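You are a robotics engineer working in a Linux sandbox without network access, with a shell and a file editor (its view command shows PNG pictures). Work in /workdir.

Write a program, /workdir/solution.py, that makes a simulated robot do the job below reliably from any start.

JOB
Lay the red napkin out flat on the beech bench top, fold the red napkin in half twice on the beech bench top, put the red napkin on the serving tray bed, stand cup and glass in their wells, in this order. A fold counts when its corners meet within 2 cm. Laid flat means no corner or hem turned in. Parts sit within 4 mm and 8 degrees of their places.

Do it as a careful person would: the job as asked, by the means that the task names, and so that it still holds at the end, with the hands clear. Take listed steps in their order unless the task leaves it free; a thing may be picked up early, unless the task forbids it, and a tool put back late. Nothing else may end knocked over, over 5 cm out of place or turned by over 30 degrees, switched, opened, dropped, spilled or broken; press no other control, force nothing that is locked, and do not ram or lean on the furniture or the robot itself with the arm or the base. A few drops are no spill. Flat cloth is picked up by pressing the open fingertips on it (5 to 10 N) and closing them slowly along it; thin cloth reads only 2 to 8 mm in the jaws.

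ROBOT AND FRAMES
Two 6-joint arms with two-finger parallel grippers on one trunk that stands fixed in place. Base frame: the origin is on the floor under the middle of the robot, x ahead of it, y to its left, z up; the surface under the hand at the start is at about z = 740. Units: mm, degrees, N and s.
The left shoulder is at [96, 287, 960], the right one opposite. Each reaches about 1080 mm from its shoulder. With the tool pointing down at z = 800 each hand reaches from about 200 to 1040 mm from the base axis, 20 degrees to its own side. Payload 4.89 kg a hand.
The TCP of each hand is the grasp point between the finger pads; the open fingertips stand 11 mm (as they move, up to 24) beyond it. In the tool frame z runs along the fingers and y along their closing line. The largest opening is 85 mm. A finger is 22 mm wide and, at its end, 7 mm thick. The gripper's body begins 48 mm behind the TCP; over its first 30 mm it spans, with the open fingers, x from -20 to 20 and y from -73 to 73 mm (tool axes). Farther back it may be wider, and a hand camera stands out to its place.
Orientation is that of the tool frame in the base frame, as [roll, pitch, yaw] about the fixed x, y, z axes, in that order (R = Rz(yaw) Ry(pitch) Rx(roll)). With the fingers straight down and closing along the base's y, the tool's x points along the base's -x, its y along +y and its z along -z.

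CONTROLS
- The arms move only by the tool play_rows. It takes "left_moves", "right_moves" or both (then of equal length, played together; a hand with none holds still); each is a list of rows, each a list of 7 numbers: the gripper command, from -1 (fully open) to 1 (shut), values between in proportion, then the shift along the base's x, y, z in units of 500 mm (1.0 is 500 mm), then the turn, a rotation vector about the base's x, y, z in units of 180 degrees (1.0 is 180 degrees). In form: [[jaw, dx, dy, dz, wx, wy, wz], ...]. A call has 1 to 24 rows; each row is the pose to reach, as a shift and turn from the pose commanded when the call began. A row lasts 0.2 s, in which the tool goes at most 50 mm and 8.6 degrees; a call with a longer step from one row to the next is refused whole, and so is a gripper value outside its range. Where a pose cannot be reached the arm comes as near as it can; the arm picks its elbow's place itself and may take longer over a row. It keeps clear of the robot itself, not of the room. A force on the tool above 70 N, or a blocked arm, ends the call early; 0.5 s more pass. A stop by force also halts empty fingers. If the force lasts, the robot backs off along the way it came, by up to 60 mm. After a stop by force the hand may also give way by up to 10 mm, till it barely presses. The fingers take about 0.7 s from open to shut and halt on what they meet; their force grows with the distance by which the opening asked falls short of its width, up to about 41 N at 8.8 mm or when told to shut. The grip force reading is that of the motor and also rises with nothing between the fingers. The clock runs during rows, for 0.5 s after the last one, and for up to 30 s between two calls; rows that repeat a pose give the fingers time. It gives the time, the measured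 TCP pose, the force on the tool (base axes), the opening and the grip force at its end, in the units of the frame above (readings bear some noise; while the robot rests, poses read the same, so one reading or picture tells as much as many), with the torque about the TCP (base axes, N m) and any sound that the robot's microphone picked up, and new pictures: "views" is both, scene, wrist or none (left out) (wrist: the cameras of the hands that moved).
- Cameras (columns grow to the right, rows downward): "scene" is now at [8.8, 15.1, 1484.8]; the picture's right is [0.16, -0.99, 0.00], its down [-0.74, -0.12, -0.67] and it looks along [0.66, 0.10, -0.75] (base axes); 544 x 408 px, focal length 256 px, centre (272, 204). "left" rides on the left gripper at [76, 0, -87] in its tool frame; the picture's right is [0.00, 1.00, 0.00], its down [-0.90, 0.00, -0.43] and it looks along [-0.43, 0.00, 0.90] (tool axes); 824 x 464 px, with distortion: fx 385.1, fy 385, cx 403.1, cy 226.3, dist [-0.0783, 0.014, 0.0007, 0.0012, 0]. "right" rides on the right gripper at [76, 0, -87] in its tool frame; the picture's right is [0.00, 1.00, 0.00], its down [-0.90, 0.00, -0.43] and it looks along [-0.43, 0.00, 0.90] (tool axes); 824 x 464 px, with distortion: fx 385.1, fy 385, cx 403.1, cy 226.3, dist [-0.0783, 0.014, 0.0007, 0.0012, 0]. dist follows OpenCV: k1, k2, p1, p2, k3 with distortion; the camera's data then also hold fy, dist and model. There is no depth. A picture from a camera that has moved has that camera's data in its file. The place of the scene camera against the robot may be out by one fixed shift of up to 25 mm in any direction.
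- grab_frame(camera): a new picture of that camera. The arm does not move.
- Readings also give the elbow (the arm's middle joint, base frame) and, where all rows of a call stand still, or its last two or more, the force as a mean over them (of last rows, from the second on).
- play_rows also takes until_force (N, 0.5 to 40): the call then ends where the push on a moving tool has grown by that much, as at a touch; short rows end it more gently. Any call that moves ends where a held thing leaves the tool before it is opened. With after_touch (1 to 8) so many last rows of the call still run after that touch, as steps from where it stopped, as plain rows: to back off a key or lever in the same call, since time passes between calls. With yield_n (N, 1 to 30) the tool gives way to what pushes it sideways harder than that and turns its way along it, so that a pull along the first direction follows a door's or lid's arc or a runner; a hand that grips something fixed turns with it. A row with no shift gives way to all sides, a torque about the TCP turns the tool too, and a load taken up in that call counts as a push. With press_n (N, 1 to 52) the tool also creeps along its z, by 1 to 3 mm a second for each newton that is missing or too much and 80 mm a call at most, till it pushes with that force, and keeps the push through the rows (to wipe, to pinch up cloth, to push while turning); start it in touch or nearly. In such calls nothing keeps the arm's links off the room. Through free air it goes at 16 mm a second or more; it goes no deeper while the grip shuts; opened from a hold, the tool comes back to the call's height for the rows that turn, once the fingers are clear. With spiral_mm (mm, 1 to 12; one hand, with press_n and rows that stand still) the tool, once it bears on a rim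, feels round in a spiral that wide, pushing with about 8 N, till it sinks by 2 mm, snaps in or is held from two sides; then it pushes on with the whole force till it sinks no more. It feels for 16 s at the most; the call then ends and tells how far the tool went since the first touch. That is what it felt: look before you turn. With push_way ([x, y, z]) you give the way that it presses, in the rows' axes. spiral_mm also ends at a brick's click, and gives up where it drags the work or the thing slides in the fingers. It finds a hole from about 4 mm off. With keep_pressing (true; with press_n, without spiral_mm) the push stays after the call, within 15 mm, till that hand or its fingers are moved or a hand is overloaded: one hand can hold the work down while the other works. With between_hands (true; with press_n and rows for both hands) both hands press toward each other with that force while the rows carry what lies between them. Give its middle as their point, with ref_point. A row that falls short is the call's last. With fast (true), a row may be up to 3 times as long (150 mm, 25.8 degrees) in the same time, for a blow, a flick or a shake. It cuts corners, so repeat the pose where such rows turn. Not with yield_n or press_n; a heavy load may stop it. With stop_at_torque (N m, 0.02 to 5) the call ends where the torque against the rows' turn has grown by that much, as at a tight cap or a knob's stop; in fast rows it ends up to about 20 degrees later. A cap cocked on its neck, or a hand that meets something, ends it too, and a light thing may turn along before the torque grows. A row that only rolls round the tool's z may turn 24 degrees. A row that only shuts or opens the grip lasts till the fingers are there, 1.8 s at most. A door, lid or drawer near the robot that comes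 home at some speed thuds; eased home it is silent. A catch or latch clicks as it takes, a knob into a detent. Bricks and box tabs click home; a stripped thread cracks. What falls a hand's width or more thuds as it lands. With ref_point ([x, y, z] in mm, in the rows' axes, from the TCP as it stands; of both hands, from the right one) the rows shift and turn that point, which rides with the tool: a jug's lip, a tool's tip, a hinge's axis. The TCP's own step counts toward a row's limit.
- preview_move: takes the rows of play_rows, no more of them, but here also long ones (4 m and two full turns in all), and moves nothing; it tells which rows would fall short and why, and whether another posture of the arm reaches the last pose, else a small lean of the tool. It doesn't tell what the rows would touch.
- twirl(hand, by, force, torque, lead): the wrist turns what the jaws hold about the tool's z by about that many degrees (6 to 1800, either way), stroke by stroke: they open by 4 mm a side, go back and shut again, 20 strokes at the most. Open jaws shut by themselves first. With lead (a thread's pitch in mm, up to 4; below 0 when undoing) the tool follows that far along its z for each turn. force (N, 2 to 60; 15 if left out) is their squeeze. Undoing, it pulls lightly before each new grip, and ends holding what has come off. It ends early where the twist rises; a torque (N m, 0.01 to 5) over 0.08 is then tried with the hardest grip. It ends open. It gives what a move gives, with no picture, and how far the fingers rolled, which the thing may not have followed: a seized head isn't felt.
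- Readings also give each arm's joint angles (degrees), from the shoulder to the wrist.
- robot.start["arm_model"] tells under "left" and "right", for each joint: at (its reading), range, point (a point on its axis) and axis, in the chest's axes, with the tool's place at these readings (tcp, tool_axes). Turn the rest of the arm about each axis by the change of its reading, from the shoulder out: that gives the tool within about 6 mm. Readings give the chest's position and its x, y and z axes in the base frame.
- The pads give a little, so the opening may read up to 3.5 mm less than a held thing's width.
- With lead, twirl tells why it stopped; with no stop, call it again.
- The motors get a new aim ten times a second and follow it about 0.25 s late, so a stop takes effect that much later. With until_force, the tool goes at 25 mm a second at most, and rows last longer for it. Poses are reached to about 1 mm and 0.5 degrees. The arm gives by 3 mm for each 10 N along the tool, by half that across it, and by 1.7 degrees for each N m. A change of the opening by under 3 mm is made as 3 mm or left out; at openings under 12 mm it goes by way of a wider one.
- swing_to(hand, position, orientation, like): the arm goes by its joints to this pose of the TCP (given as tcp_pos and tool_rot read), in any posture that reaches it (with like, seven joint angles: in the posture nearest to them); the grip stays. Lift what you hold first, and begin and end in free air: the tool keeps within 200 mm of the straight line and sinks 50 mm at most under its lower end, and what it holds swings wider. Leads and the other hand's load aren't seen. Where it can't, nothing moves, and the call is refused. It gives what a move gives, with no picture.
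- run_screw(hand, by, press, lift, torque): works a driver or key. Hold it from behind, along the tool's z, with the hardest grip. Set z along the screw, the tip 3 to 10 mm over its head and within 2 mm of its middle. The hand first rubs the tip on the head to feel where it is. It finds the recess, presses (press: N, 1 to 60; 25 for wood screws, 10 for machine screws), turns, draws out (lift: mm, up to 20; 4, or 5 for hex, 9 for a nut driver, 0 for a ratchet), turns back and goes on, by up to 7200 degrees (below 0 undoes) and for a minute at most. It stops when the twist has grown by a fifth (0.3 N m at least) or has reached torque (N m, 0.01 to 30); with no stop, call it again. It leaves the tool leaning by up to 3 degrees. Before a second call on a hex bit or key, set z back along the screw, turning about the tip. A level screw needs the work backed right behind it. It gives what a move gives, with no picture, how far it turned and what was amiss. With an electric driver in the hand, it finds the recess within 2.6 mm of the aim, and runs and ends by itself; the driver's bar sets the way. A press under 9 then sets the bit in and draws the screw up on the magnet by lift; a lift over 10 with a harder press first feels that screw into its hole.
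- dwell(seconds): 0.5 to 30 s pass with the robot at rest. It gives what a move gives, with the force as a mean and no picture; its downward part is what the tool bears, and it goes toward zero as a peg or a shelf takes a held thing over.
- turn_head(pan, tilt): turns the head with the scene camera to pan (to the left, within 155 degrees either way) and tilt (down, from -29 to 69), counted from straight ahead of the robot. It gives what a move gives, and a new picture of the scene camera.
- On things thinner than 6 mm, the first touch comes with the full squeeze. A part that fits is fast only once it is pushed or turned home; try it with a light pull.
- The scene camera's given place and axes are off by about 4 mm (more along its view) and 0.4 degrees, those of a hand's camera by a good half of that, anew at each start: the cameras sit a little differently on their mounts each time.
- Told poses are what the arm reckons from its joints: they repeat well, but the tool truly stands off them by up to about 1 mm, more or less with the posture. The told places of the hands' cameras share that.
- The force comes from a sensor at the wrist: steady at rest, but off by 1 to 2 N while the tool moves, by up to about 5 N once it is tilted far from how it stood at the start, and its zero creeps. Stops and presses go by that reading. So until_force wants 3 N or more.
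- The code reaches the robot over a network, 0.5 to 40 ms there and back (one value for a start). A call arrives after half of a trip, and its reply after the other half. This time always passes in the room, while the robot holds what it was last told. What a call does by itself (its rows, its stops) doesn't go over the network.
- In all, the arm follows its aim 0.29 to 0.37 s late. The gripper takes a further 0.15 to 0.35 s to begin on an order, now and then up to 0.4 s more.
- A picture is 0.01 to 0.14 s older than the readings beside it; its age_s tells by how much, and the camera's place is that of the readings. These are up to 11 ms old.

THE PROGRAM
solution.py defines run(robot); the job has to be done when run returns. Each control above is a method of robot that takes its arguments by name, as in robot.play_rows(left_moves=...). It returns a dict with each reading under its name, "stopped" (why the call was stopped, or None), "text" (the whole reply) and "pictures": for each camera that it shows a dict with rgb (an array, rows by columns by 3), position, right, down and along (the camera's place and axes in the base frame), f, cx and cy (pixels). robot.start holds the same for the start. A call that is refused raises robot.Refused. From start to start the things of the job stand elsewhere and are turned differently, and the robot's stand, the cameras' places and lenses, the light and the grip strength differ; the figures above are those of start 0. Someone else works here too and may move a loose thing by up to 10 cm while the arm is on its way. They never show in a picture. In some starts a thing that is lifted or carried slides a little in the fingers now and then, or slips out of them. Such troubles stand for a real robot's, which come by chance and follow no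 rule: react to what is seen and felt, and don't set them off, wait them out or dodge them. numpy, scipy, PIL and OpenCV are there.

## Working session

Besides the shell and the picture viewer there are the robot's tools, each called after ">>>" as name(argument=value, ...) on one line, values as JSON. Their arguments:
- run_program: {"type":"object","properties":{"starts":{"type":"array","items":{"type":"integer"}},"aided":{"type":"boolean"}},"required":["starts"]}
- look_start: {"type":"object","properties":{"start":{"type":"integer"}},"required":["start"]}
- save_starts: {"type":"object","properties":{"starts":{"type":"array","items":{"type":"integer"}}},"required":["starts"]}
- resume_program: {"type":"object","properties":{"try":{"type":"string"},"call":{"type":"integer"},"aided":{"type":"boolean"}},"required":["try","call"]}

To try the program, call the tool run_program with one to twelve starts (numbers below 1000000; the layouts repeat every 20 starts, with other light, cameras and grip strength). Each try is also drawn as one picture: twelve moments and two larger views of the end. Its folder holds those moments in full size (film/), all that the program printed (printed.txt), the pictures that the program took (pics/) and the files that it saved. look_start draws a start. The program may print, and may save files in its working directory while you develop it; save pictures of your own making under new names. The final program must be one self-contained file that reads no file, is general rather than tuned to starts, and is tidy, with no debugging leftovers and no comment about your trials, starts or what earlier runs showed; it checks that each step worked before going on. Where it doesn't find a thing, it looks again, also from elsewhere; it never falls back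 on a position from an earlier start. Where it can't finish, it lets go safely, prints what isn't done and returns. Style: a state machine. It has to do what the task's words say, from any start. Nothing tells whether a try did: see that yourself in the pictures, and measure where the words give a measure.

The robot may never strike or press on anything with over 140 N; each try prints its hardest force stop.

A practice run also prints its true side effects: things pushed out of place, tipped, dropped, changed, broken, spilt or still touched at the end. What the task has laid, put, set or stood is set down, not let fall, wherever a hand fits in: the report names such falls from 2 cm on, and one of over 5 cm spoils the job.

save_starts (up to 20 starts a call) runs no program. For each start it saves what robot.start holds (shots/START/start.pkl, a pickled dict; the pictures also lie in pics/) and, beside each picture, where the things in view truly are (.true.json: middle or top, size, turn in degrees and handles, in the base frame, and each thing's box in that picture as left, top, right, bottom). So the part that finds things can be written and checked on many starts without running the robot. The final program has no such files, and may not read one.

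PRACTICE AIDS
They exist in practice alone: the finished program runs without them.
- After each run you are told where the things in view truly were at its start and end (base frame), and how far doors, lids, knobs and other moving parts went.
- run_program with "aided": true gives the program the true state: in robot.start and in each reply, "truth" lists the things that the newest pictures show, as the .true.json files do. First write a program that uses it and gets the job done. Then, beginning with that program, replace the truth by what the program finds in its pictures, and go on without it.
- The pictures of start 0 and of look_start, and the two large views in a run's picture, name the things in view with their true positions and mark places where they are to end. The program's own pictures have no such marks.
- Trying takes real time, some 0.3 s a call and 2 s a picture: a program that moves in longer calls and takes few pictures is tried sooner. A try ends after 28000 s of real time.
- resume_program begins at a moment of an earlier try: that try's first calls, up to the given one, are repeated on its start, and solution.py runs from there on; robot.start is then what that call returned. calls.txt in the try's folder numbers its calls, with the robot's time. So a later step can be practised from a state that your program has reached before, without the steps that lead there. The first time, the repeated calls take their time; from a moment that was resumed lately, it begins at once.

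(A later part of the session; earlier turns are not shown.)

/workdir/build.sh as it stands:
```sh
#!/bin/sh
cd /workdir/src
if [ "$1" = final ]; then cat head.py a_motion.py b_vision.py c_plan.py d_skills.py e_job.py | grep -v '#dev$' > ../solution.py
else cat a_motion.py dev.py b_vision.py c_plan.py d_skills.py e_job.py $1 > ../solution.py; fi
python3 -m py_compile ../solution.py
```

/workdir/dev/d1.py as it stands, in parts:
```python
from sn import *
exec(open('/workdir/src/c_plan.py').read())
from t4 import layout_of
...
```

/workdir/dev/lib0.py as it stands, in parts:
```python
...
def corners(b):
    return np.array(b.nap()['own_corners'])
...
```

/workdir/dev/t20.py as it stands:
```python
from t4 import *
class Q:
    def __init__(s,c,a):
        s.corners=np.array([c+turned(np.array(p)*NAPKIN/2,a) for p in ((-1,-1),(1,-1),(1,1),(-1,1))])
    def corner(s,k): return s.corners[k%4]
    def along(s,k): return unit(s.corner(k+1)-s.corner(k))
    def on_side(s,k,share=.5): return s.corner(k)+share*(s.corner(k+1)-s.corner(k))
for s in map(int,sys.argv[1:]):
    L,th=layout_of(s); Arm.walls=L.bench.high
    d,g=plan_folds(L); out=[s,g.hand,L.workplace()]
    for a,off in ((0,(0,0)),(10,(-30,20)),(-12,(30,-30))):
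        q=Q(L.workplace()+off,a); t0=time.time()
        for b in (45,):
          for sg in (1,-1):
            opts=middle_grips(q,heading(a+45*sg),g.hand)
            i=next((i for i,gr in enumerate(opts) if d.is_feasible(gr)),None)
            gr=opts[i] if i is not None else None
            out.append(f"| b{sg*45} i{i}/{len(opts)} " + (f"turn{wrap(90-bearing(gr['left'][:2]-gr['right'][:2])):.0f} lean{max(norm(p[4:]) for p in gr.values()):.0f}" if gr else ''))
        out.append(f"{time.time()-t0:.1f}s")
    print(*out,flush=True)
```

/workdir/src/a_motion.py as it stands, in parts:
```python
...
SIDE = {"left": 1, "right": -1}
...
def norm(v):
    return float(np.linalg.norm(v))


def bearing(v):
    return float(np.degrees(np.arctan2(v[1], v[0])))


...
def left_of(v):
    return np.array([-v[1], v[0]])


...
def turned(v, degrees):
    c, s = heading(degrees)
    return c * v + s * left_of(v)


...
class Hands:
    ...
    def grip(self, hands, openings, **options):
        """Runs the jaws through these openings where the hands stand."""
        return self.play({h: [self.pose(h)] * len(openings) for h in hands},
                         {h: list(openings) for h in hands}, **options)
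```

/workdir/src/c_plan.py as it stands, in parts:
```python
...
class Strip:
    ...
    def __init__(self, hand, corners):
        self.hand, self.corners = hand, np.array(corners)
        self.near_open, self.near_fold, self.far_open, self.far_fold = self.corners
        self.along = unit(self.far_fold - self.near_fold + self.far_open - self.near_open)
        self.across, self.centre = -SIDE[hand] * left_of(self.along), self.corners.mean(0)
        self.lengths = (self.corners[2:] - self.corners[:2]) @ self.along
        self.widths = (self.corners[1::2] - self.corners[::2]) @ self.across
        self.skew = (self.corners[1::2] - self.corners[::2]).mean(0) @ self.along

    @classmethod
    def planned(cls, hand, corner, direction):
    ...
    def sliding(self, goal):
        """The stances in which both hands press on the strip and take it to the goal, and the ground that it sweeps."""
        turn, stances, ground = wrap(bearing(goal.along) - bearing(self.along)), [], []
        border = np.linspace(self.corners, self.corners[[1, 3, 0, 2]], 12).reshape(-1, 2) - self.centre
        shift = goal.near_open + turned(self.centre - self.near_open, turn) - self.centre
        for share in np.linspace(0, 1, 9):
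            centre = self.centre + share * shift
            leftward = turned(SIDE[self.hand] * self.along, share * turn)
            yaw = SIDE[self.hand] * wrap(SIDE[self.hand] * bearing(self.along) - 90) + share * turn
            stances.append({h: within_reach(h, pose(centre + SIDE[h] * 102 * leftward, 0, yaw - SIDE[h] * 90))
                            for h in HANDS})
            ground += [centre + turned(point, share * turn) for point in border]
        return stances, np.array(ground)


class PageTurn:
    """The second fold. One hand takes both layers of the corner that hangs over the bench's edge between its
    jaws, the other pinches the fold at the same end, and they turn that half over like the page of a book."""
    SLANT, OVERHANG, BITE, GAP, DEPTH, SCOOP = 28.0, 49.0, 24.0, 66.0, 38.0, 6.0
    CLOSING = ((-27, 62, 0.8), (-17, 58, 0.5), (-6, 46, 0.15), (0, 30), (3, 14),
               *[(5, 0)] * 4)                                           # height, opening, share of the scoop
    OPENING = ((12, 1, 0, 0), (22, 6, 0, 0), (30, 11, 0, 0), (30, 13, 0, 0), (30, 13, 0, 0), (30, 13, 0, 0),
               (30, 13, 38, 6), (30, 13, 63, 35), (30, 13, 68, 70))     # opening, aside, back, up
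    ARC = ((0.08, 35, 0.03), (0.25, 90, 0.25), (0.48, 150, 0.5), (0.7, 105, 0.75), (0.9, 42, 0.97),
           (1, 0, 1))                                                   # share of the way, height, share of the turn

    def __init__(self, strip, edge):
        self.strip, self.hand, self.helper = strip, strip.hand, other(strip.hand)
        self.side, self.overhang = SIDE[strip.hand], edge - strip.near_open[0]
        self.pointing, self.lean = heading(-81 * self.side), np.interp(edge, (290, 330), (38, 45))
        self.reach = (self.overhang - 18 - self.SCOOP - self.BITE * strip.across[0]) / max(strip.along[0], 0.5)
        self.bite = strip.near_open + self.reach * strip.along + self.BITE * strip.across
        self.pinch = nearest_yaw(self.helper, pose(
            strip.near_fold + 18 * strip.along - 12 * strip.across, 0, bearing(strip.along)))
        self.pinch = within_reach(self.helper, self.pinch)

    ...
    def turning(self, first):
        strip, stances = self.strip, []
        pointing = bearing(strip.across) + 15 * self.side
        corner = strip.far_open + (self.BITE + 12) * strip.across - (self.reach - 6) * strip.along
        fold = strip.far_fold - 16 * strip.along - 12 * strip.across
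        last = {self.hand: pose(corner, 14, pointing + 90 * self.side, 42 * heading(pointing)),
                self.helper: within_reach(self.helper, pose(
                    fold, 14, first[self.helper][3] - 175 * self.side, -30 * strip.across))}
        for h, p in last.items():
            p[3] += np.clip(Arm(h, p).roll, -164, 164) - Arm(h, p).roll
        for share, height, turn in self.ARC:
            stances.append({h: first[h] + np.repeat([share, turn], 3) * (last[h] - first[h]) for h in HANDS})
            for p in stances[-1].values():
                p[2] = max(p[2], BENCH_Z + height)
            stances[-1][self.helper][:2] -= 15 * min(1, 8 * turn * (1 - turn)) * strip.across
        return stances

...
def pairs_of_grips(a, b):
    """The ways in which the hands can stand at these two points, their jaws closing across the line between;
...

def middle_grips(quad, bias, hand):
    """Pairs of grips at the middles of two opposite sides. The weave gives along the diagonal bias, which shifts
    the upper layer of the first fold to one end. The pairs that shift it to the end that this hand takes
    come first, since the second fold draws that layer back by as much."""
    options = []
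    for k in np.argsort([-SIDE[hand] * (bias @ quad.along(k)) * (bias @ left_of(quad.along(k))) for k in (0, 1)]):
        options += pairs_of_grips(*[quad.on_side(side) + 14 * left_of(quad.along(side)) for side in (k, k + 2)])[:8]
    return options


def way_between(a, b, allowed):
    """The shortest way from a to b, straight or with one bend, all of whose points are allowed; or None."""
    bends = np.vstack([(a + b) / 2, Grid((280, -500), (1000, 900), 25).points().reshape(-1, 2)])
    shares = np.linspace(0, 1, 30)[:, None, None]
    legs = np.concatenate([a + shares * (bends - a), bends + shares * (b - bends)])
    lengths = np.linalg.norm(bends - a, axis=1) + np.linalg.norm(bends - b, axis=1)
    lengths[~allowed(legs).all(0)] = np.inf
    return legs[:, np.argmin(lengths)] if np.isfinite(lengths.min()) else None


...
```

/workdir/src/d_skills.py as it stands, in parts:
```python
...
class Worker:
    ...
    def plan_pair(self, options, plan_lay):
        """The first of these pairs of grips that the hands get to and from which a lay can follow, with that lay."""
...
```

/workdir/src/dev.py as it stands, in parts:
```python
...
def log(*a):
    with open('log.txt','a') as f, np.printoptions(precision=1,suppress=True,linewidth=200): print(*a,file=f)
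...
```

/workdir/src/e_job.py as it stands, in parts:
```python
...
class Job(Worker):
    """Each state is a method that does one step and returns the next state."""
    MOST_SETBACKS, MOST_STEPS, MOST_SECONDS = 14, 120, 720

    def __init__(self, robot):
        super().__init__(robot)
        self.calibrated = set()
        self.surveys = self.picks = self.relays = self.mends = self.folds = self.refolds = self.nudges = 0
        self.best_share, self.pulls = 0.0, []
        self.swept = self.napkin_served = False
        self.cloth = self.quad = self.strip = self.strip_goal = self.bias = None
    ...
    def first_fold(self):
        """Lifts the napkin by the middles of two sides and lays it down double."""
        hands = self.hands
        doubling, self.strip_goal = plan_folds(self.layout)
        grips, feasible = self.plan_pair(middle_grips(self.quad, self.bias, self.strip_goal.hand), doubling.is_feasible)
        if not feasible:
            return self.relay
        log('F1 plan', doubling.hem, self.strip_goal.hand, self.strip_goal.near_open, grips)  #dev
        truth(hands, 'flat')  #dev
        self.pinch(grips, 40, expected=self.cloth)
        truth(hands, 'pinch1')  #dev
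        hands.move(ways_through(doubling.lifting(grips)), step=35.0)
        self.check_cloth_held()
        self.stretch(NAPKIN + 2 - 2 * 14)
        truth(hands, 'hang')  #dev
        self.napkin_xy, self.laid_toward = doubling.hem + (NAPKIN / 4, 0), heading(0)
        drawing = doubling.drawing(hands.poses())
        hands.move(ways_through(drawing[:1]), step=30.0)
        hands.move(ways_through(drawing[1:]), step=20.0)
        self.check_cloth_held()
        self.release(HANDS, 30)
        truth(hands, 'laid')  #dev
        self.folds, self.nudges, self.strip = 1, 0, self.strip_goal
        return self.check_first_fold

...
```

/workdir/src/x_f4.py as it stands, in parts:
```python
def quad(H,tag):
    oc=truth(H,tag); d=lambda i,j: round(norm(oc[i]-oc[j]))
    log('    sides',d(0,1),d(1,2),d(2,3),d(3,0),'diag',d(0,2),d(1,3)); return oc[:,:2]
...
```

```bash
cd /workdir/dev; cat > fe.py <<'E'
import sys,glob,re,numpy as np
from scipy.spatial.distance import pdist
U=lambda v:v/np.linalg.norm(v)
TAGS=sys.argv[1].split(',')
for run in sys.argv[2:]:
  for d in sorted(glob.glob(f'/workdir/runs/{run}_start*')):
    L=None; last=None; out=''
    for l in open(d+'/log.txt'):
        if l.startswith('pinched'): last=[np.array(eval(x))[:2] for x in re.findall(r'[lr] (\[[^\]]*\])',l)]
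        if l.startswith('fold1'): oh=l.split('overhang')[1].split()[0]
        if l.startswith('  drift'): out+=' drift '+str((ax@np.array([float(x) for x in re.findall(r'-?\d+\.?\d*',l)])).round())
        if not l.startswith('T ') or '[[' not in l: continue
        oc=np.array(eval(l[l.index('[['):l.index(']]')+2]),float); tag=l.split()[1]
        if tag=='flat': flat=oc; L=None
        if tag=='pinch1': v=last[0]-last[1]; top=list(np.argsort(flat[:,:2]@[v[1],-v[0]])[:2])
        if tag=='FOLD1' : f1=oc; D=np.linalg.norm(oc[:,None]-oc,axis=-1)+999*np.eye(4); mate=D.argmin(1)
        if tag=='corner':
            near,far=sorted(top,key=lambda t:f1[t,0]); L=[mate[far],far,near,mate[near]]
            al=U((f1[far]+f1[mate[far]]-f1[near]-f1[mate[near]])[:2]); ac=np.array([-al[1],al[0]]); ac*=np.sign(ac[0]); ax=np.array([al,ac])
            print(out); out=f"{d[14:]} {'R' if al[1]<0 else 'L'} oh{oh} droop {f1[near,2]-740:.0f},{f1[mate[near],2]-740:.0f} grip(L4-L3) {(ax@(oc[L[3]]-oc[L[2]])[:2]).round()} z{oc[L[2],2]-740:.0f},{oc[L[3],2]-740:.0f}"
        if tag in TAGS and L is not None:
            o=(oc[L[0]]+oc[L[1]])/2; f=lambda k:'(%3.0f,%3.0f,%3.0f)'%(*(ax@(oc[L[k]]-o)[:2]),oc[L[k],2]-740)
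            out+=f'\n   {tag:6} '+' '.join(f(k) for k in range(4))+' max %.0f'%pdist(oc).max()
    print(out,end='')
E
python3 fe.py down,freed,FOLD2 110 108 | grep -v '^$'
```

```text
110_start2001 R oh49 droop -19,-20 grip(L4-L3) [5. 1.] z30,29 drift [3. 7.]
   down   (  5,  2,  2) ( -5, -2,  4) (-13,  3, 36) (-12,  5, 37) max 39
   freed  (  5,  2,  2) ( -5, -2,  2) ( -4, -5, 17) ( -7,-10, 22) max 27
   FOLD2  (  6,  2,  1) ( -6, -2,  2) ( -5, -9,  3) ( -4,-13,  3) max 18
110_start2002 R oh44 droop -17,-31 grip(L4-L3) [1. 3.] z23,20
110_start2004 R oh48 droop -9,-19 grip(L4-L3) [0. 1.] z30,28 drift [-10.   2.]
   down   (  2,  1,  1) ( -2, -1,  2) (-13,  1, 41) ( -6,  4, 38) max 43
   freed  (  3,  1,  1) ( -3, -1,  1) (-17,-16, 10) ( -9,-15,  6) max 27
   FOLD2  (  2,  1,  1) ( -2, -1,  1) (-17,-16,  4) ( -3,-15,  1) max 26
110_start2005 R oh46 droop -13,-14 grip(L4-L3) [6. 4.] z28,26 drift [-6. -2.]
   down   (  4,  1,  1) ( -4, -1,  2) ( -5, 17, 37) ( -4, 19, 36) max 40
   freed  (  4,  2,  1) ( -4, -2,  1) (  5,  2,  1) ( -6, -4,  5) max 14
   FOLD2  (  4,  2,  1) ( -4, -2,  1) (  5,  2,  1) ( -8, -6,  4) max 15
110_start2007 R oh43 droop -19,-20 grip(L4-L3) [8. 3.] z27,26 drift [-3. -5.]
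   down   (  4,  3,  1) ( -4, -3,  2) (  0, 11, 36) ( -1, 13, 36) max 38
   freed  (  4,  3,  1) ( -4, -3,  1) (  2,  4,  7) (  7, -4, 12) max 16
   FOLD2  (  4,  3,  1) ( -4, -3,  1) (  2,  3,  4) (  7, -5,  4) max 12
110_start2009 R oh49 droop -16,-34 grip(L4-L3) [ 5. 21.] z33,15 drift [ 3. -7.]
   down   (  4,  0,  2) ( -4, -0,  3) (-13, -4, 44) ( -9, 13, 24) max 45
   freed  (  4,  1,  1) ( -4, -1,  2) (-12,-16, 20) ( -6,  2, 22) max 30
   FOLD2  (  4,  1,  1) ( -4, -1,  2) (-14,-21,  5) ( -1, -3, 10) max 28
110_start2012 L oh44 droop -18,-15 grip(L4-L3) [7. 2.] z31,30 drift [-3.  0.]
   down   (  4,  0, 10) ( -4, -0,  8) ( -0,  4, 40) ( -3,  6, 40) max 33
   freed  (  5,  0,  1) ( -5, -0,  2) ( 10, -9,  1) (  8, -9,  2) max 18
   FOLD2  (  5,  0,  1) ( -5, -0,  2) ( 10, -9,  1) (  8, -9,  2) max 18
110_start2013 R oh49 droop -16,-21 grip(L4-L3) [3. 1.] z28,28 drift [-12.   2.]
   down   (  5,  1,  2) ( -5, -1,  1) (-11,  1, 38) ( -8,  1, 38) max 39
   freed  (  5,  1,  1) ( -5, -1,  1) (-11,-10, 15) ( -6,-13, 14) max 24
   FOLD2  (  5,  1,  1) ( -5, -1,  1) ( -8,-10,  5) ( 12, -9,  1) max 21
108_start2003 R oh48 droop -10,-18 grip(L4-L3) [-8. -1.] z29,26 drift [-8.  3.]
   down   ( -3, -0,  1) (  3,  0,  1) (-18, 19, 36) ( -4, 17, 36) max 45
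   freed  ( -3, -0,  1) (  3,  0,  1) (-11,  7, 12) ( -1,  5, 12) max 19
   FOLD2  ( -2,  0,  1) (  2, -0,  1) ( -9,  6,  4) (  1,  5,  3) max 13
   FOLD2  ( -2, -1,  1) (  2,  1,  1) ( -9,  5,  3) (  0, -5,  3) max 14
108_start2004 R oh49 droop -16,-18 grip(L4-L3) [-6.  0.] z30,27 drift [-6. -2.]
   down   ( -0, -1,  1) (  0,  1,  1) (-15, 13, 38) (  2, 10, 36) max 42
   freed  ( -1, -0,  1) (  1,  0,  1) (-17, -3, 18) (  1,-10, 12) max 25
   FOLD2  ( -1, -0,  1) (  1,  0,  1) (-13, -6,  5) (  6,-11,  1) max 20
108_start2005 R oh48 droop -12,-15 grip(L4-L3) [-5.  1.] z26,23 drift [-12.   8.]
   down   ( -0, -0,  1) (  0,  0,  1) ( -5, 19, 36) (  7, 19, 33) max 40
   freed  ( -1, -0,  1) (  1,  0,  1) (-16,  8, 22) ( -3,  3, 23) max 28
   FOLD2  ( -1, -0,  1) (  1,  0,  1) ( -8,  4,  2) (  7, -1,  1) max 16
108_start2006 R oh49 droop -7,-9 grip(L4-L3) [ 6. -1.] z28,29 drift [-7.  4.]
   down   (  6,  0,  2) ( -6, -0, 13) (-11,  8, 38) (-12,  7, 39) max 42
   freed  (  4,  0,  2) ( -4, -0,  9) ( -1,  3, 29) ( -9,  2, 33) max 34
108_start2007 R oh48 droop -20,-28 grip(L4-L3) [-6.  0.] z28,25 drift [-8.  0.]
   down   ( -1, -0,  1) (  1,  0,  1) ( -8, 17, 38) (  5, 17, 36) max 42
   freed  ( -1, -0,  1) (  1,  0,  1) ( -5, -1,  2) ( -4,-11,  5) max 13
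   FOLD2  ( -1, -0,  1) (  1,  0,  1) ( -4, -1,  2) ( -3,-11,  5) max 13
108_start2008 L oh50 droop -17,-21 grip(L4-L3) [-10.   2.] z36,28 drift [-7. -5.]
   down   ( -4, -1,  1) (  4,  1,  5) (-19,  2, 42) ( -3,  1, 37) max 44
   freed  ( -3,  0,  1) (  3, -0,  5) (-13, -9, 14) ( -5, -3,  5) max 20
   FOLD2  ( -3,  0,  1) (  3, -0,  1) (-11,-10,  8) (  2, -4,  1) max 18
   FOLD2  (  3,  1,  1) ( -3, -1,  3) (  8, 13,  8) ( -2,  3,  3) max 18
108_start2012 L oh50 droop -30,-37 grip(L4-L3) [ 1. 20.] z31,13 drift [-1.  2.]
   down   (  0,  0,  9) ( -0, -0,  9) ( -8,  6, 41) ( -3, 21, 23) max 33
   freed  (  0,  0,  3) ( -0, -0,  3) ( -4,-10,  5) (  2,  7, 16) max 21
   FOLD2  (  1,  0,  3) ( -1, -0,  3) (  4, -8,  6) (  4,  5,  9) max 13
   FOLD2  ( -1, -0,  3) (  1,  0,  3) ( -2,  9,  6) ( -7, -2,  8) max 12
108_start2015 R oh48 droop -10,-15 grip(L4-L3) [-5.  1.] z32,28 drift [-12.   7.]
   down   ( -1, -0,  1) (  1,  0,  2) (-24, 17, 37) ( -6, 11, 38) max 46
   freed  ( -1, -0,  1) (  1,  0,  2) (-10,  1,  6) ( -0, -2,  2) max 12
   FOLD2  ( -1, -0,  1) (  1,  0,  1) ( -7,  1,  3) (  1, -4,  1) max 10
108_start2016 R oh47 droop -20,-25 grip(L4-L3) [-5. -1.] z30,27 drift [-9. -3.]
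   down   ( -1, -1,  1) (  1,  1,  1) (-16, 11, 38) (  0,  8, 38) max 42
   freed  ( -1, -1,  1) (  1,  1,  1) (-15, -7,  3) ( -3,-16,  3) max 18
   FOLD2  ( -2, -0,  1) (  2,  0,  1) (-12, -8,  2) ( -0,-15,  1) max 16
108_start2018 L oh50 droop -32,-37 grip(L4-L3) [ 4. 22.] z30,11
```

```bash
cd /workdir/dev; cat > ff.py <<'E'
import sys,glob,re,numpy as np
U=lambda v:v/np.linalg.norm(v)
F=lambda v:'(%3.0f,%3.0f)'%tuple(v)
for run in sys.argv[1:]:
  for d in sorted(glob.glob(f'/workdir/runs/{run}_start*')):
    L=None; T={}; drift=np.zeros(2); done=False
    for l in open(d+'/log.txt'):
        if l.startswith(('pinched','landed')): last=[np.array(eval(x))[:2] for x in re.findall(r'[lr] (\[[^\]]*\])',l)]
        if l.startswith('landed'): landed=last
        if l.startswith('fold1'): oh=l.split('overhang')[1].split()[0]; est=np.array(eval(l[l.index('[['):l.index(']]')+2])); skew=l.split('skew')[1].split()[0]
        if l.startswith('  drift'): drift=np.array([float(x) for x in re.findall(r'-?\d+\.?\d*',l)])
        if not l.startswith('T ') or '[[' not in l: continue
        oc=np.array(eval(l[l.index('[['):l.index(']]')+2]),float); tag=l.split()[1]; T[tag]=oc
        if tag=='flat': flat=oc; L=None; f0=None
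        if tag=='pinch1': v=last[0]-last[1]; top=list(np.argsort(flat[:,:2]@[v[1],-v[0]])[:2])
        if tag=='FOLD1':
            f1=oc; D=np.linalg.norm(oc[:,None]-oc,axis=-1)+999*np.eye(4); mate=D.argmin(1)
            if f0 is None: f0=oc; est0=est
        if tag=='corner':
            near,far=sorted(top,key=lambda t:f1[t,0]); L=[mate[far],far,near,mate[near]]
            al=U((f1[far]+f1[mate[far]]-f1[near]-f1[mate[near]])[:2]); ac=np.array([-al[1],al[0]]); ac*=np.sign(ac[0]); ax=np.array([al,ac]); h=int(al[1]<0); jaw=last[h]
        if tag=='FOLD2' and not done:
            done=True; m=lambda t,k:T[t][[L[i] for i in k],:2].mean(0)
            ax0=np.array([[0,-1],[1,0]]) if h else np.array([[0,1],[1,0]])
            print(d[14:],'LR'[h],'oh',oh,'sk%5s'%skew,'nearEst-true0',F(ax0@(est0[0]-f0[L[2:],:2].mean(0))),'tip-jaw',F(ax@(m('corner',(2,3))-jaw)),'| farEst-true',F(ax@(est[2]-m('FOLD1',(0,1)))),'driftErr',F(ax@(drift-m('near',(0,1))+m('FOLD1',(0,1)))),
              'jaw-far',F(ax@(landed[h]-m('down',(0,1)))),'| down-jaw',F(ax@(m('down',(2,3))-landed[h])),'end-jaw',F(ax@(m('FOLD2',(2,3))-landed[h])),'end-far',F(ax@(m('FOLD2',(2,3))-m('FOLD2',(0,1)))))
E
python3 ff.py 110 108 105 2>&1; grep -n "corner = strip.far_open" ../runs/108_start2003/solution.py ../runs/109_start3000/solution.py ../runs/105_start2001/solution.py; grep -n "def see_corner" -A22 ../src/d_skills.py;  grep -n "def corner" -A22 ../src/b_vision.py | head -50
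```

```text
110_start2001 R oh 49 sk  5.6 nearEst-true0 ( -8, -5) tip-jaw (  4,-19) | farEst-true (  4, -5) driftErr ( -2, -8) jaw-far (-10, 25) | down-jaw ( -3,-21) end-jaw (  5,-37) end-far ( -5,-11)
110_start2004 R oh 48 sk  6.0 nearEst-true0 ( -6, -5) tip-jaw (  5,-22) | farEst-true ( -0, -4) driftErr (  2, -7) jaw-far ( -8, 26) | down-jaw ( -2,-23) end-jaw ( -2,-42) end-far (-10,-15)
110_start2005 R oh 46 sk -5.7 nearEst-true0 ( -4, -4) tip-jaw (  6,-21) | farEst-true (  7, -1) driftErr (  0, -0) jaw-far ( -0, 37) | down-jaw ( -4,-20) end-jaw ( -1,-40) end-far ( -2, -2)
110_start2007 R oh 43 sk -9.7 nearEst-true0 ( -2, -0) tip-jaw (  2,-22) | farEst-true (  5, -2) driftErr (  2, -4) jaw-far (  2, 32) | down-jaw ( -2,-19) end-jaw (  2,-39) end-far (  4, -1)
110_start2009 R oh 49 sk  3.6 nearEst-true0 ( -2, -4) tip-jaw (  2,-19) | farEst-true (  3, -5) driftErr ( -0,-10) jaw-far ( -9, 21) | down-jaw ( -2,-17) end-jaw (  1,-33) end-far ( -8,-12)
110_start2012 L oh 44 sk-12.1 nearEst-true0 ( -4,  2) tip-jaw (  7,-24) | farEst-true ( 14, -3) driftErr ( -2, -6) jaw-far (  7, 28) | down-jaw ( -8,-23) end-jaw (  4,-39) end-far (  9, -9)
110_start2013 R oh 49 sk  5.0 nearEst-true0 ( -6, -1) tip-jaw (  3,-23) | farEst-true (  5, -5) driftErr ( -1, -8) jaw-far ( -8, 23) | down-jaw ( -2,-22) end-jaw (  7,-37) end-far (  2, -9)
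108_start2003 R oh 48 sk 13.5 nearEst-true0 (-10, -4) tip-jaw (  7,-21) | farEst-true (  2, -0) driftErr (  0,  1) jaw-far ( -6, 37) | down-jaw ( -5,-19) end-jaw (  2,-34) end-far ( -4,  5)
108_start2004 R oh 49 sk 11.0 nearEst-true0 ( -5, -3) tip-jaw (  0,-24) | farEst-true (  1,  0) driftErr (  1, -5) jaw-far ( -7, 34) | down-jaw (  1,-23) end-jaw (  5,-44) end-far ( -3, -9)
108_start2005 R oh 48 sk 12.2 nearEst-true0 ( -4, -3) tip-jaw ( -1,-21) | farEst-true (  0,  0) driftErr (  2,  5) jaw-far ( -3, 38) | down-jaw (  4,-19) end-jaw (  2,-38) end-far ( -0,  2)
108_start2007 R oh 48 sk 10.5 nearEst-true0 ( -4,  0) tip-jaw ( -4,-25) | farEst-true (  0,  2) driftErr (  1,  0) jaw-far ( -7, 40) | down-jaw (  6,-23) end-jaw (  2,-49) end-far ( -4, -6)
108_start2008 L oh 50 sk  7.7 nearEst-true0 ( -6,  0) tip-jaw (  2,-23) | farEst-true (  4, -7) driftErr ( -0, -3) jaw-far ( -9, 26) | down-jaw ( -2,-24) end-jaw (  1,-41) end-far ( -5, -7)
108_start2012 L oh 50 sk-12.1 nearEst-true0 (  1,  1) tip-jaw ( -2,-20) | farEst-true ( 10, -2) driftErr ( -4, -4) jaw-far ( -8, 29) | down-jaw (  3,-16) end-jaw ( 15,-33) end-far (  4, -2)
108_start2015 R oh 48 sk 12.0 nearEst-true0 (-10, -1) tip-jaw (  6,-25) | farEst-true (  0,  0) driftErr (  1, -0) jaw-far ( -9, 35) | down-jaw ( -6,-21) end-jaw (  2,-42) end-far ( -3, -1)
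108_start2016 R oh 47 sk 11.1 nearEst-true0 ( -6,  0) tip-jaw (  1,-25) | farEst-true (  2,  3) driftErr ( -0, -8) jaw-far ( -8, 32) | down-jaw (  1,-23) end-jaw (  1,-46) end-far ( -6,-11)
105_start2001 R oh 50 sk 13.3 nearEst-true0 (-10, -2) tip-jaw ( -1,-17) | farEst-true (  6,  1) driftErr (  3,  1) jaw-far ( -3, 40) | down-jaw (  3,-17) end-jaw (  3,-28) end-far ( -0, 13)
105_start2002 R oh 52 sk 11.6 nearEst-true0 ( -8, -8) tip-jaw ( -1,-18) | farEst-true (  5, -3) driftErr (  1, -2) jaw-far ( -6, 35) | down-jaw (  4,-17) end-jaw (  9,-34) end-far (  3,  2)
105_start2003 R oh 50 sk 11.8 nearEst-true0 (-14, -2) tip-jaw ( 10,-20) | farEst-true (  5, -0) driftErr ( -2,  2) jaw-far ( -8, 41) | down-jaw ( -8,-19) end-jaw (  5,-38) end-far ( -1,  7)
105_start2009 R oh 52 sk 13.5 nearEst-true0 (-10, -1) tip-jaw (  4,-23) | farEst-true (  4,  1) driftErr (  1, -7) jaw-far ( -9, 31) | down-jaw ( -1,-21) end-jaw (  6,-38) end-far ( -2, -5)
105_start2011 L oh 65 sk-11.0 nearEst-true0 ( -5, -0) tip-jaw ( -2,-16) | farEst-true (  7,  1) driftErr (  1, -1) jaw-far (-15, 37) | down-jaw (-63, 44) end-jaw (-57, 42) end-far (-73, 79)
105_start2013 R oh 51 sk 11.3 nearEst-true0 (-11, -0) tip-jaw (  4,-23) | farEst-true (  8, -1) driftErr ( -2, -6) jaw-far ( -7, 33) | down-jaw ( -1,-21) end-jaw (  2,-39) end-far ( -2, -3)
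105_start2018 L oh 59 sk -6.9 nearEst-true0 ( -4, -9) tip-jaw ( -0,-18) | farEst-true (  9,  1) driftErr ( -4, -3) jaw-far (-13, 36) | down-jaw (-68,  2) end-jaw (-65, -4) end-far (-75, 34)
../runs/108_start2003/solution.py:1035:        corner = strip.far_open + (self.BITE + 11) * strip.across - (self.reach - 5) * strip.along
../runs/109_start3000/solution.py:1024:        corner = strip.far_open + (self.BITE + 14) * strip.across - (self.reach - 7) * strip.along
../runs/105_start2001/solution.py:1037:        corner = strip.far_open + (self.BITE + 14) * strip.across - (self.reach - 5) * strip.along
54:    def see_corner(self, hand, near, first, second):
55-        """The corner that should lie near this point, in a picture from where the hand stands."""
56-        cloth = Cloth([self.hands.picture(hand)], self.layout.bench, Grid.around(near, 90, 1.0), 1.0)
57-        corner = cloth.corner(near, np.asarray(first), np.asarray(second))
58-        log('  corner', hand, corner, corner - near)  #dev
59-        if norm(corner - near) > 55:
60-            raise Setback("a corner of the napkin is not where it should be")
61-        return corner
62-
63-    def locate(self, vessel, hands=HANDS[::-1]):
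64-        xy = vessel.trace(self.view(vessel.xy, vessel.floor + vessel.height + 200, hands), vessel.xy)
65-        if xy is None:
66-            vessel.xy = None
67-            raise Setback(f"the {vessel.name} is not where it was")
68-        vessel.xy = xy
69-
70-    def locate_tray(self):
71-        """Looks down into the empty wells and brings the tray's place up to date."""
72-        tray, vessels = self.layout.tray, [v for v in self.layout.vessels if v.floor == 0]
73-        local = np.array([v.well for v in vessels])
74-        picture = self.view(tray.at(local.mean(0)), 250.0, ["left"])
75-        found = [v.trace_well(picture, tray.at(v.well)) for v in vessels]
76-        if any(xy is None for xy in found) or abs(norm(found[0] - found[-1]) - norm(local[0] - local[-1])) > 10:
352:    def corner(self, near, first, second):
353-        """The corner near this point from which the cloth spreads in these two directions."""
354-        side = self.border(near + 45 * first, second)
355-        end = self.border(side + 25 * second, first)
356-        return end + second * ((self.border(end + 22 * first, second) - end) @ second)
357-
358-    def flap(self):
359-        """The tips to either side of the outline's deepest notch, the nearer one first; None without a notch."""
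360-        hull = cv2.convexHull(np.float32(self.outline))
361-        depths = [cv2.pointPolygonTest(hull, point.tolist(), True) for point in self.outline]
362-        notch, tips = self.outline[np.argmax(depths)], cv2.approxPolyDP(hull, 9, True)[:, 0].astype(float)
363-        ends = min(zip(tips, np.roll(tips, 1, 0)), key=lambda ends: cdist([notch], np.linspace(*ends, 40)).min())
364-        return sorted(ends, key=lambda tip: norm(tip - notch)) if max(depths) > 15 else None
365-
366-    def stripe_order(self):
367-        """1 where all stripes run the same way, and near 0 where as many run across them."""
368-        slopes = np.gradient(self.grid.blur(np.clip(self.redness, 0, 0.9), 1.5))
369-        doubled = ((slopes[0] + 1j * slopes[1]) ** 2)[self.grid.depth(self.mask) > 10]
370-        return abs(doubled.sum()) / (np.abs(doubled).sum() + 1e-9)
371-
372-    def has_moved_in(self, picture):
373-        """Whether this picture's red matches the napkin's clearly better some way off than in place."""
374-        view = Map([picture], self.grid, 2.0)
--
420:    def corner(self, k):
421-        return self.corners[k % 4]
422-
423-    def along(self, k):
424-        return unit(self.corner(k + 1) - self.corner(k))
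425-
426-    def short_diagonal(self):
427-        k = int(np.argmin(self.diagonals))
428-        return unit(self.corner(k + 2) - self.corner(k))
429-
430-    def on_side(self, k, share=0.5):
431-        """The outline's point across from this share of the way along a side."""
432-        aim = self.corner(k) + share * (self.corner(k + 1) - self.corner(k))
433-        edge, inward = self.edges[k % 4] - aim, left_of(self.along(k))
434-        near = np.argsort(np.abs(edge @ self.along(k)))[:15]
435-        return aim + inward * np.median(edge[near] @ inward)
```

```bash
cd /workdir/dev; sed -n '1,/^R=\[\]/p' w2.py | sed '$d' > w5.py; python3 w5.py; python3 fe.py FOLD2,towgrip,towed,SERVED 108 106 | grep -v '^$' | cut -c1-110 | head -60; grep -n "def tamp" -A16 ../src/d_skills.py
```

```text
3000 [[15.0, -2.0, np.float64(0.0)], [-9.0, 6.0, np.float64(3.0)], [1.0, 2.0, np.float64(0.0)]] max 25.2
3002 [[8.0, 1.0, np.float64(0.0)], [0.0, 6.0, np.float64(2.0)], [4.0, 3.0, np.float64(0.0)]] max 9.7
3003 [[4.0, -13.0, np.float64(0.0)], [-8.0, 4.0, np.float64(2.0)], [1.0, 0.0, np.float64(0.0)]] max 21.3
3004 [[11.0, 9.0, np.float64(0.0)], [1.0, 17.0, np.float64(2.0)], [4.0, 3.0, np.float64(0.0)]] max 17.2
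3005 [[3.0, -1.0, np.float64(5.0)], [-7.0, 9.0, np.float64(2.0)], [3.0, 1.0, np.float64(0.0)]] max 14.5
3007 [[12.0, 2.0, np.float64(0.0)], [-8.0, 8.0, np.float64(2.0)], [-0.0, 2.0, np.float64(1.0)]] max 21.1
3008 [[-3.0, -6.0, np.float64(-5.0)], [-9.0, -5.0, np.float64(-5.0)], [-9.0, -4.0, np.float64(-2.0)]] max 11.4
3009 [[10.0, 4.0, np.float64(1.0)], [-14.0, 7.0, np.float64(2.0)], [-4.0, 1.0, np.float64(1.0)]] max 24.1
3010 [[14.0, 6.0, np.float64(0.0)], [-5.0, 16.0, np.float64(2.0)], [2.0, 5.0, np.float64(0.0)]] max 22.1
3011 [[6.0, -11.0, np.float64(-16.0)], [-1.0, -11.0, np.float64(-16.0)], [9.0, -15.0, np.float64(-11.0)]] max 20.8
108_start2003 R oh48 droop -10,-18 grip(L4-L3) [-8. -1.] z29,26 drift [-8.  3.]
   FOLD2  ( -2,  0,  1) (  2, -0,  1) ( -9,  6,  4) (  1,  5,  3) max 13
   FOLD2  ( -2, -1,  1) (  2,  1,  1) ( -9,  5,  3) (  0, -5,  3) max 14
   towgrip ( -2, -1,  0) (  2,  1,  1) (-10,  4,  1) (  1, -5,  2) max 14
   towed  ( -2,  1,  7) (  2, -1,  7) ( -4, 12,  9) ( -7, -2,  8) max 15
108_start2004 R oh49 droop -16,-18 grip(L4-L3) [-6.  0.] z30,27 drift [-6. -2.]
   FOLD2  ( -1, -0,  1) (  1,  0,  1) (-13, -6,  5) (  6,-11,  1) max 20
   towgrip ( -1, -0,  0) (  1,  0,  1) (-14, -6,  1) (  8,-11,  1) max 23
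   towed  ( -1,  0,  7) (  1, -0,  7) ( -3, -1,  8) ( -5,-13,  7) max 14
   SERVED ( -1,  0,  7) (  1, -0,  8) ( -3, -1,  8) ( -5,-12,  7) max 13
108_start2005 R oh48 droop -12,-15 grip(L4-L3) [-5.  1.] z26,23 drift [-12.   8.]
   FOLD2  ( -1, -0,  1) (  1,  0,  1) ( -8,  4,  2) (  7, -1,  1) max 16
   towgrip ( -0, -0,  0) (  0,  0,  1) ( -7,  4,  2) (  7, -2,  2) max 16
   towed  (  1, -0,  7) ( -1,  0,  8) (-10, -1,  9) (  5,  2,  7) max 16
   SERVED (  1, -0,  7) ( -1,  0,  8) (-10, -1,  9) (  4,  2,  7) max 15
108_start2006 R oh49 droop -7,-9 grip(L4-L3) [ 6. -1.] z28,29 drift [-7.  4.]
108_start2007 R oh48 droop -20,-28 grip(L4-L3) [-6.  0.] z28,25 drift [-8.  0.]
   FOLD2  ( -1, -0,  1) (  1,  0,  1) ( -4, -1,  2) ( -3,-11,  5) max 13
   towgrip ( -1, -0,  0) (  1,  0,  1) ( -4,  0,  1) ( -3,-10,  2) max 11
   towed  ( -1,  0,  7) (  1, -0,  7) (  2,  2,  8) ( -8, -9,  7) max 15
   SERVED ( -1,  0,  7) (  1, -0,  7) (  2,  2,  8) ( -8, -9,  8) max 16
108_start2008 L oh50 droop -17,-21 grip(L4-L3) [-10.   2.] z36,28 drift [-7. -5.]
   FOLD2  ( -3,  0,  1) (  3, -0,  1) (-11,-10,  8) (  2, -4,  1) max 18
   FOLD2  (  3,  1,  1) ( -3, -1,  3) (  8, 13,  8) ( -2,  3,  3) max 18
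   towgrip (  3,  1,  0) ( -3, -1,  1) (  8, 13,  2) ( -5,  1,  2) max 17
   towed  (  4,  2,  7) ( -4, -2, 10) ( 12,  3, 13) ( -2,  2, 10) max 17
   SERVED (  3,  1,  7) ( -3, -1, 10) ( 12,  4, 13) ( -2,  2,  9) max 17
108_start2012 L oh50 droop -30,-37 grip(L4-L3) [ 1. 20.] z31,13 drift [-1.  2.]
   FOLD2  (  1,  0,  3) ( -1, -0,  3) (  4, -8,  6) (  4,  5,  9) max 13
   FOLD2  ( -1, -0,  3) (  1,  0,  3) ( -2,  9,  6) ( -7, -2,  8) max 12
   towgrip ( -1,  0,  0) (  1, -0,  1) ( -2, 10,  1) ( -7, -5,  6) max 16
   towed  ( -2,  1,  7) (  2, -1,  8) ( -4,  7, 10) (  0, -1, 13) max 10
108_start2015 R oh48 droop -10,-15 grip(L4-L3) [-5.  1.] z32,28 drift [-12.   7.]
   FOLD2  ( -1, -0,  1) (  1,  0,  1) ( -7,  1,  3) (  1, -4,  1) max 10
   towgrip ( -1,  0,  0) (  1, -0,  1) ( -7,  2,  2) (  2, -4,  2) max 10
   towed  ( -1, -0,  7) (  1,  0,  7) ( -3,  5,  9) (  5, -2,  7) max 11
   SERVED ( -1, -0,  7) (  1,  0,  7) ( -4,  4,  9) (  3, -3,  7) max 10
108_start2016 R oh47 droop -20,-25 grip(L4-L3) [-5. -1.] z30,27 drift [-9. -3.]
   FOLD2  ( -2, -0,  1) (  2,  0,  1) (-12, -8,  2) ( -0,-15,  1) max 16
   towgrip ( -1, -1,  0) (  1,  1,  1) (-13, -7,  1) (  1,-15,  1) max 16
   towed  ( -0, -0,  7) (  0,  0,  7) (-20,  1,  8) (-11,-14,  7) max 20
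   SERVED ( -1, -1,  7) (  1,  1,  7) (-20,  1,  8) (-11,-14,  7) max 21
108_start2018 L oh50 droop -32,-37 grip(L4-L3) [ 4. 22.] z30,11
309:    def tamp(self, hand):
310-        self.hands.grip([hand], [0.0] * 5, press_n=8)
311-        self.hands.move({hand: [at_height(self.hands.pose(hand), 40)]}, step=20.0, short=True)
312-
313-    def stretch(self, width):
314-        """Draws the hands apart to this distance, or until the cloth between them is taut."""
315-        hands, poses = self.hands, self.hands.poses()
316-        apart = poses["left"][:2] - poses["right"][:2]
317-        spread = unit(apart) * np.clip(width - norm(apart), 0, 130) / 2
318-        if norm(spread) > 1:
319-            hands.move({h: [within_reach(h, shifted(poses[h], SIDE[h] * spread))] for h in HANDS},
320-                       step=3.0, until_force=3.5)
321-            show(hands, f'stretched from {norm(apart):.0f} to {norm(hands.pose("left")[:2] - hands.pose("right")[:2]):.0f}')  #dev
322-
323-    def lay(self, plan, taut=None):
324-        """Lifts the held cloth till it hangs, draws it out to the width taut and lays it down."""
325-        hands, laying = self.hands, plan.laying
```

```bash
cd /workdir/dev; grep -n "laid_toward" ../src/d_skills.py; cat > e5.py <<'E'
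import re
p='/workdir/src/c_plan.py'; s=open(p).read()
def rep(a,b):
    global s
    assert s.count(a)==1,(a,s.count(a)); s=s.replace(a,b)
a=s.index('def middle_grips'); b=s.index('def way_between')
s=s[:a]+'''def middle_grips(quad, hand, bias, laid_toward):
    """Pairs of grips at the middles of two opposite sides, ranked by the upper corner that they leave for this hand.
    The weave gives along the diagonal bias, so a corner on that diagonal comes to stand out a little, which the
    second fold takes back. Of the two, the one that trailed when the napkin was laid lies flatter."""
    def rank(grips):
        corner = turned(np.array([-1.0, -SIDE[hand]]), bearing(grips["left"][:2] - grips["right"][:2]) - 90)
        return abs(corner @ bias) < 1, corner @ laid_toward > 0

    middles = [quad.on_side(k) + 14 * left_of(quad.along(k)) for k in range(4)]
    return sorted(pairs_of_grips(*middles[::2])[:8] + pairs_of_grips(*middles[1::2])[:8], key=rank)


'''+s[b:]
rep('''        self.skew = (self.corners[1::2] - self.corners[::2]).mean(0) @ self.along
''','''        self.skew = (self.corners[1::2] - self.corners[::2]).mean(0) @ self.along
        self.tip = self.near_open + 0.3 * self.skew * self.along        # a skewed outline overstates a sharp corner
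''')
rep('shift = goal.near_open + turned(self.centre - self.near_open, turn) - self.centre','shift = goal.tip + turned(self.centre - self.tip, turn) - self.centre')
rep('28.0, 49.0, 24.0,','28.0, 46.5, 24.0,')
rep('edge - strip.near_open[0]','edge - strip.tip[0]')
rep('''        self.reach = (self.overhang - 18''','''        reach = (self.overhang - 18''')
rep('self.bite = strip.near_open + self.reach * strip.along','self.bite = strip.tip + reach * strip.along')
rep('(self.BITE + 12) * strip.across - (self.reach - 6) * strip.along','(self.BITE + 16) * strip.across - 8 * strip.along')
assert 'self.reach' not in s
open(p,'w').write(s)
p='/workdir/src/e_job.py'; s=open(p).read()
rep('''        grips, feasible = self.plan_pair(middle_grips(self.quad, self.bias, self.strip_goal.hand), doubling.is_feasible)
''','''        options = middle_grips(self.quad, self.strip_goal.hand, self.bias, self.laid_toward)
        grips, feasible = self.plan_pair(options, doubling.is_feasible)
''')
rep('14, 120, 720','14, 120, 690')
open(p,'w').write(s)
E
python3 e5.py; grep -n "\.reach\b" ../src/[a-e]_*.py
sed -i 's/opts=middle_grips(q,heading(a+45\*sg),g.hand)/opts=middle_grips(q,g.hand,heading(a+45*sg),heading(0))/; s/for sg in (1,-1)/for sg in (1,)/; s/(-12,(30,-30)))/(-12,(30,-30)),(5,(-40,-40)),(0,(-20,60)))/' t20.py
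(for g in "0 1 2 3 4 5 6 7 8 9" "10 11 12 13 14 15 16 17 18 19"; do timeout 100 python3 t20.py $g & done; wait) 2>&1 | sort -n | sed 's/b45 //g; s/ [0-9.]*s / /g'
```

```text
12:        self.laid_toward, self.doubted, self.misses = np.zeros(2), False, 0
337:        self.napkin_xy, self.laid_toward = plan.centre, plan.forward
0 right [685. -25.] | i0/12 turn-90 lean0 | i0/12 turn-100 lean0 | i0/12 turn-78 lean0 | i0/12 turn-95 lean0 | i0/12 turn-90 lean0 0.0s
1 left [ 595. -125.] | i0/12 turn0 lean0 | i0/10 turn-10 lean0 | i0/12 turn12 lean0 | i0/10 turn-5 lean0 | i0/12 turn0 lean0 0.0s
2 right [635.  -5.] | i0/12 turn-90 lean0 | i0/12 turn-100 lean0 | i0/12 turn-78 lean0 | i0/12 turn-95 lean0 | i0/12 turn-90 lean0 0.0s
3 right [ 595. -105.] | i0/12 turn-90 lean0 | i0/12 turn-100 lean0 | i0/12 turn-78 lean0 | i0/10 turn-95 lean0 | i0/12 turn-90 lean0 0.0s
4 right [635.  -5.] | i0/12 turn-90 lean0 | i0/12 turn-100 lean0 | i0/12 turn-78 lean0 | i0/12 turn-95 lean0 | i0/12 turn-90 lean0 0.0s
5 right [585. -25.] | i0/12 turn-90 lean0 | i0/12 turn-100 lean0 | i0/12 turn-78 lean0 | i0/12 turn-95 lean0 | i0/12 turn-90 lean0 0.0s
6 right [595.  -5.] | i0/12 turn-90 lean0 | i0/12 turn-100 lean0 | i0/12 turn-78 lean0 | i0/12 turn-95 lean0 | i0/12 turn-90 lean0 0.0s
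7 right [595.  -5.] | i0/12 turn-90 lean0 | i0/12 turn-100 lean0 | i0/12 turn-78 lean0 | i0/12 turn-95 lean0 | i0/12 turn-90 lean0 0.0s
8 left [ 595. -265.] | i0/8 turn0 lean0 | i0/10 turn-10 lean0 | i0/8 turn12 lean0 | i0/10 turn-5 lean0 | i0/10 turn0 lean0 0.0s
9 right [595.  -5.] | i0/12 turn-90 lean0 | i0/12 turn-100 lean0 | i0/12 turn-78 lean0 | i0/12 turn-95 lean0 | i0/12 turn-90 lean0 0.0s
10 right [ 685. -175.] | i0/8 turn-90 lean0 | i0/8 turn-100 lean0 | i0/8 turn-78 lean0 | i0/8 turn-95 lean0 | i0/12 turn-90 lean0 0.0s
11 left [ 595. -135.] | i0/12 turn0 lean0 | i0/10 turn-10 lean0 | i0/12 turn12 lean0 | i0/10 turn-5 lean0 | i0/12 turn0 lean0 0.0s
12 right [ 595. -145.] | i0/12 turn-90 lean0 | i0/10 turn-100 lean0 | i0/12 turn-78 lean0 | i0/10 turn-95 lean0 | i0/12 turn-90 lean0 0.0s
13 right [595. -55.] | i0/12 turn-90 lean0 | i0/12 turn-100 lean0 | i0/12 turn-78 lean0 | i0/12 turn-95 lean0 | i0/12 turn-90 lean0 0.0s
14 right [ 595. -145.] | i0/12 turn-90 lean0 | i0/10 turn-100 lean0 | i0/12 turn-78 lean0 | i0/10 turn-95 lean0 | i0/12 turn-90 lean0 0.0s
15 right [605. -85.] | i0/12 turn-90 lean0 | i0/12 turn-100 lean0 | i0/12 turn-78 lean0 | i0/12 turn-95 lean0 | i0/12 turn-90 lean0 0.0s
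16 right [635. -35.] | i0/12 turn-90 lean0 | i0/12 turn-100 lean0 | i0/12 turn-78 lean0 | i0/12 turn-95 lean0 | i0/12 turn-90 lean0 0.0s
17 right [ 635. -105.] | i0/12 turn-90 lean0 | i0/10 turn-100 lean0 | i0/12 turn-78 lean0 | i0/10 turn-95 lean0 | i0/12 turn-90 lean0 0.0s
18 left [ 595. -155.] | i0/12 turn0 lean0 | i0/10 turn-10 lean0 | i0/12 turn12 lean0 | i0/10 turn-5 lean0 | i0/12 turn0 lean0 0.0s
19 right [635.  -5.] | i0/12 turn-90 lean0 | i0/12 turn-100 lean0 | i0/12 turn-78 lean0 | i0/12 turn-95 lean0 | i0/12 turn-90 lean0 0.0s
```

```bash
cd /workdir; ./build.sh final; grep -nE '\bV\b|truth\(|show\(|#dev|\blog\(' solution.py | grep -v "np.log"; awk 'length>120{print FILENAME": "FNR}' solution.py; python3 -m pyflakes solution.py 2>&1 | head; wc -l solution.py; cp -r src src_bak11
```

```text
python3.13: No module named pyflakes
2039 solution.py
```

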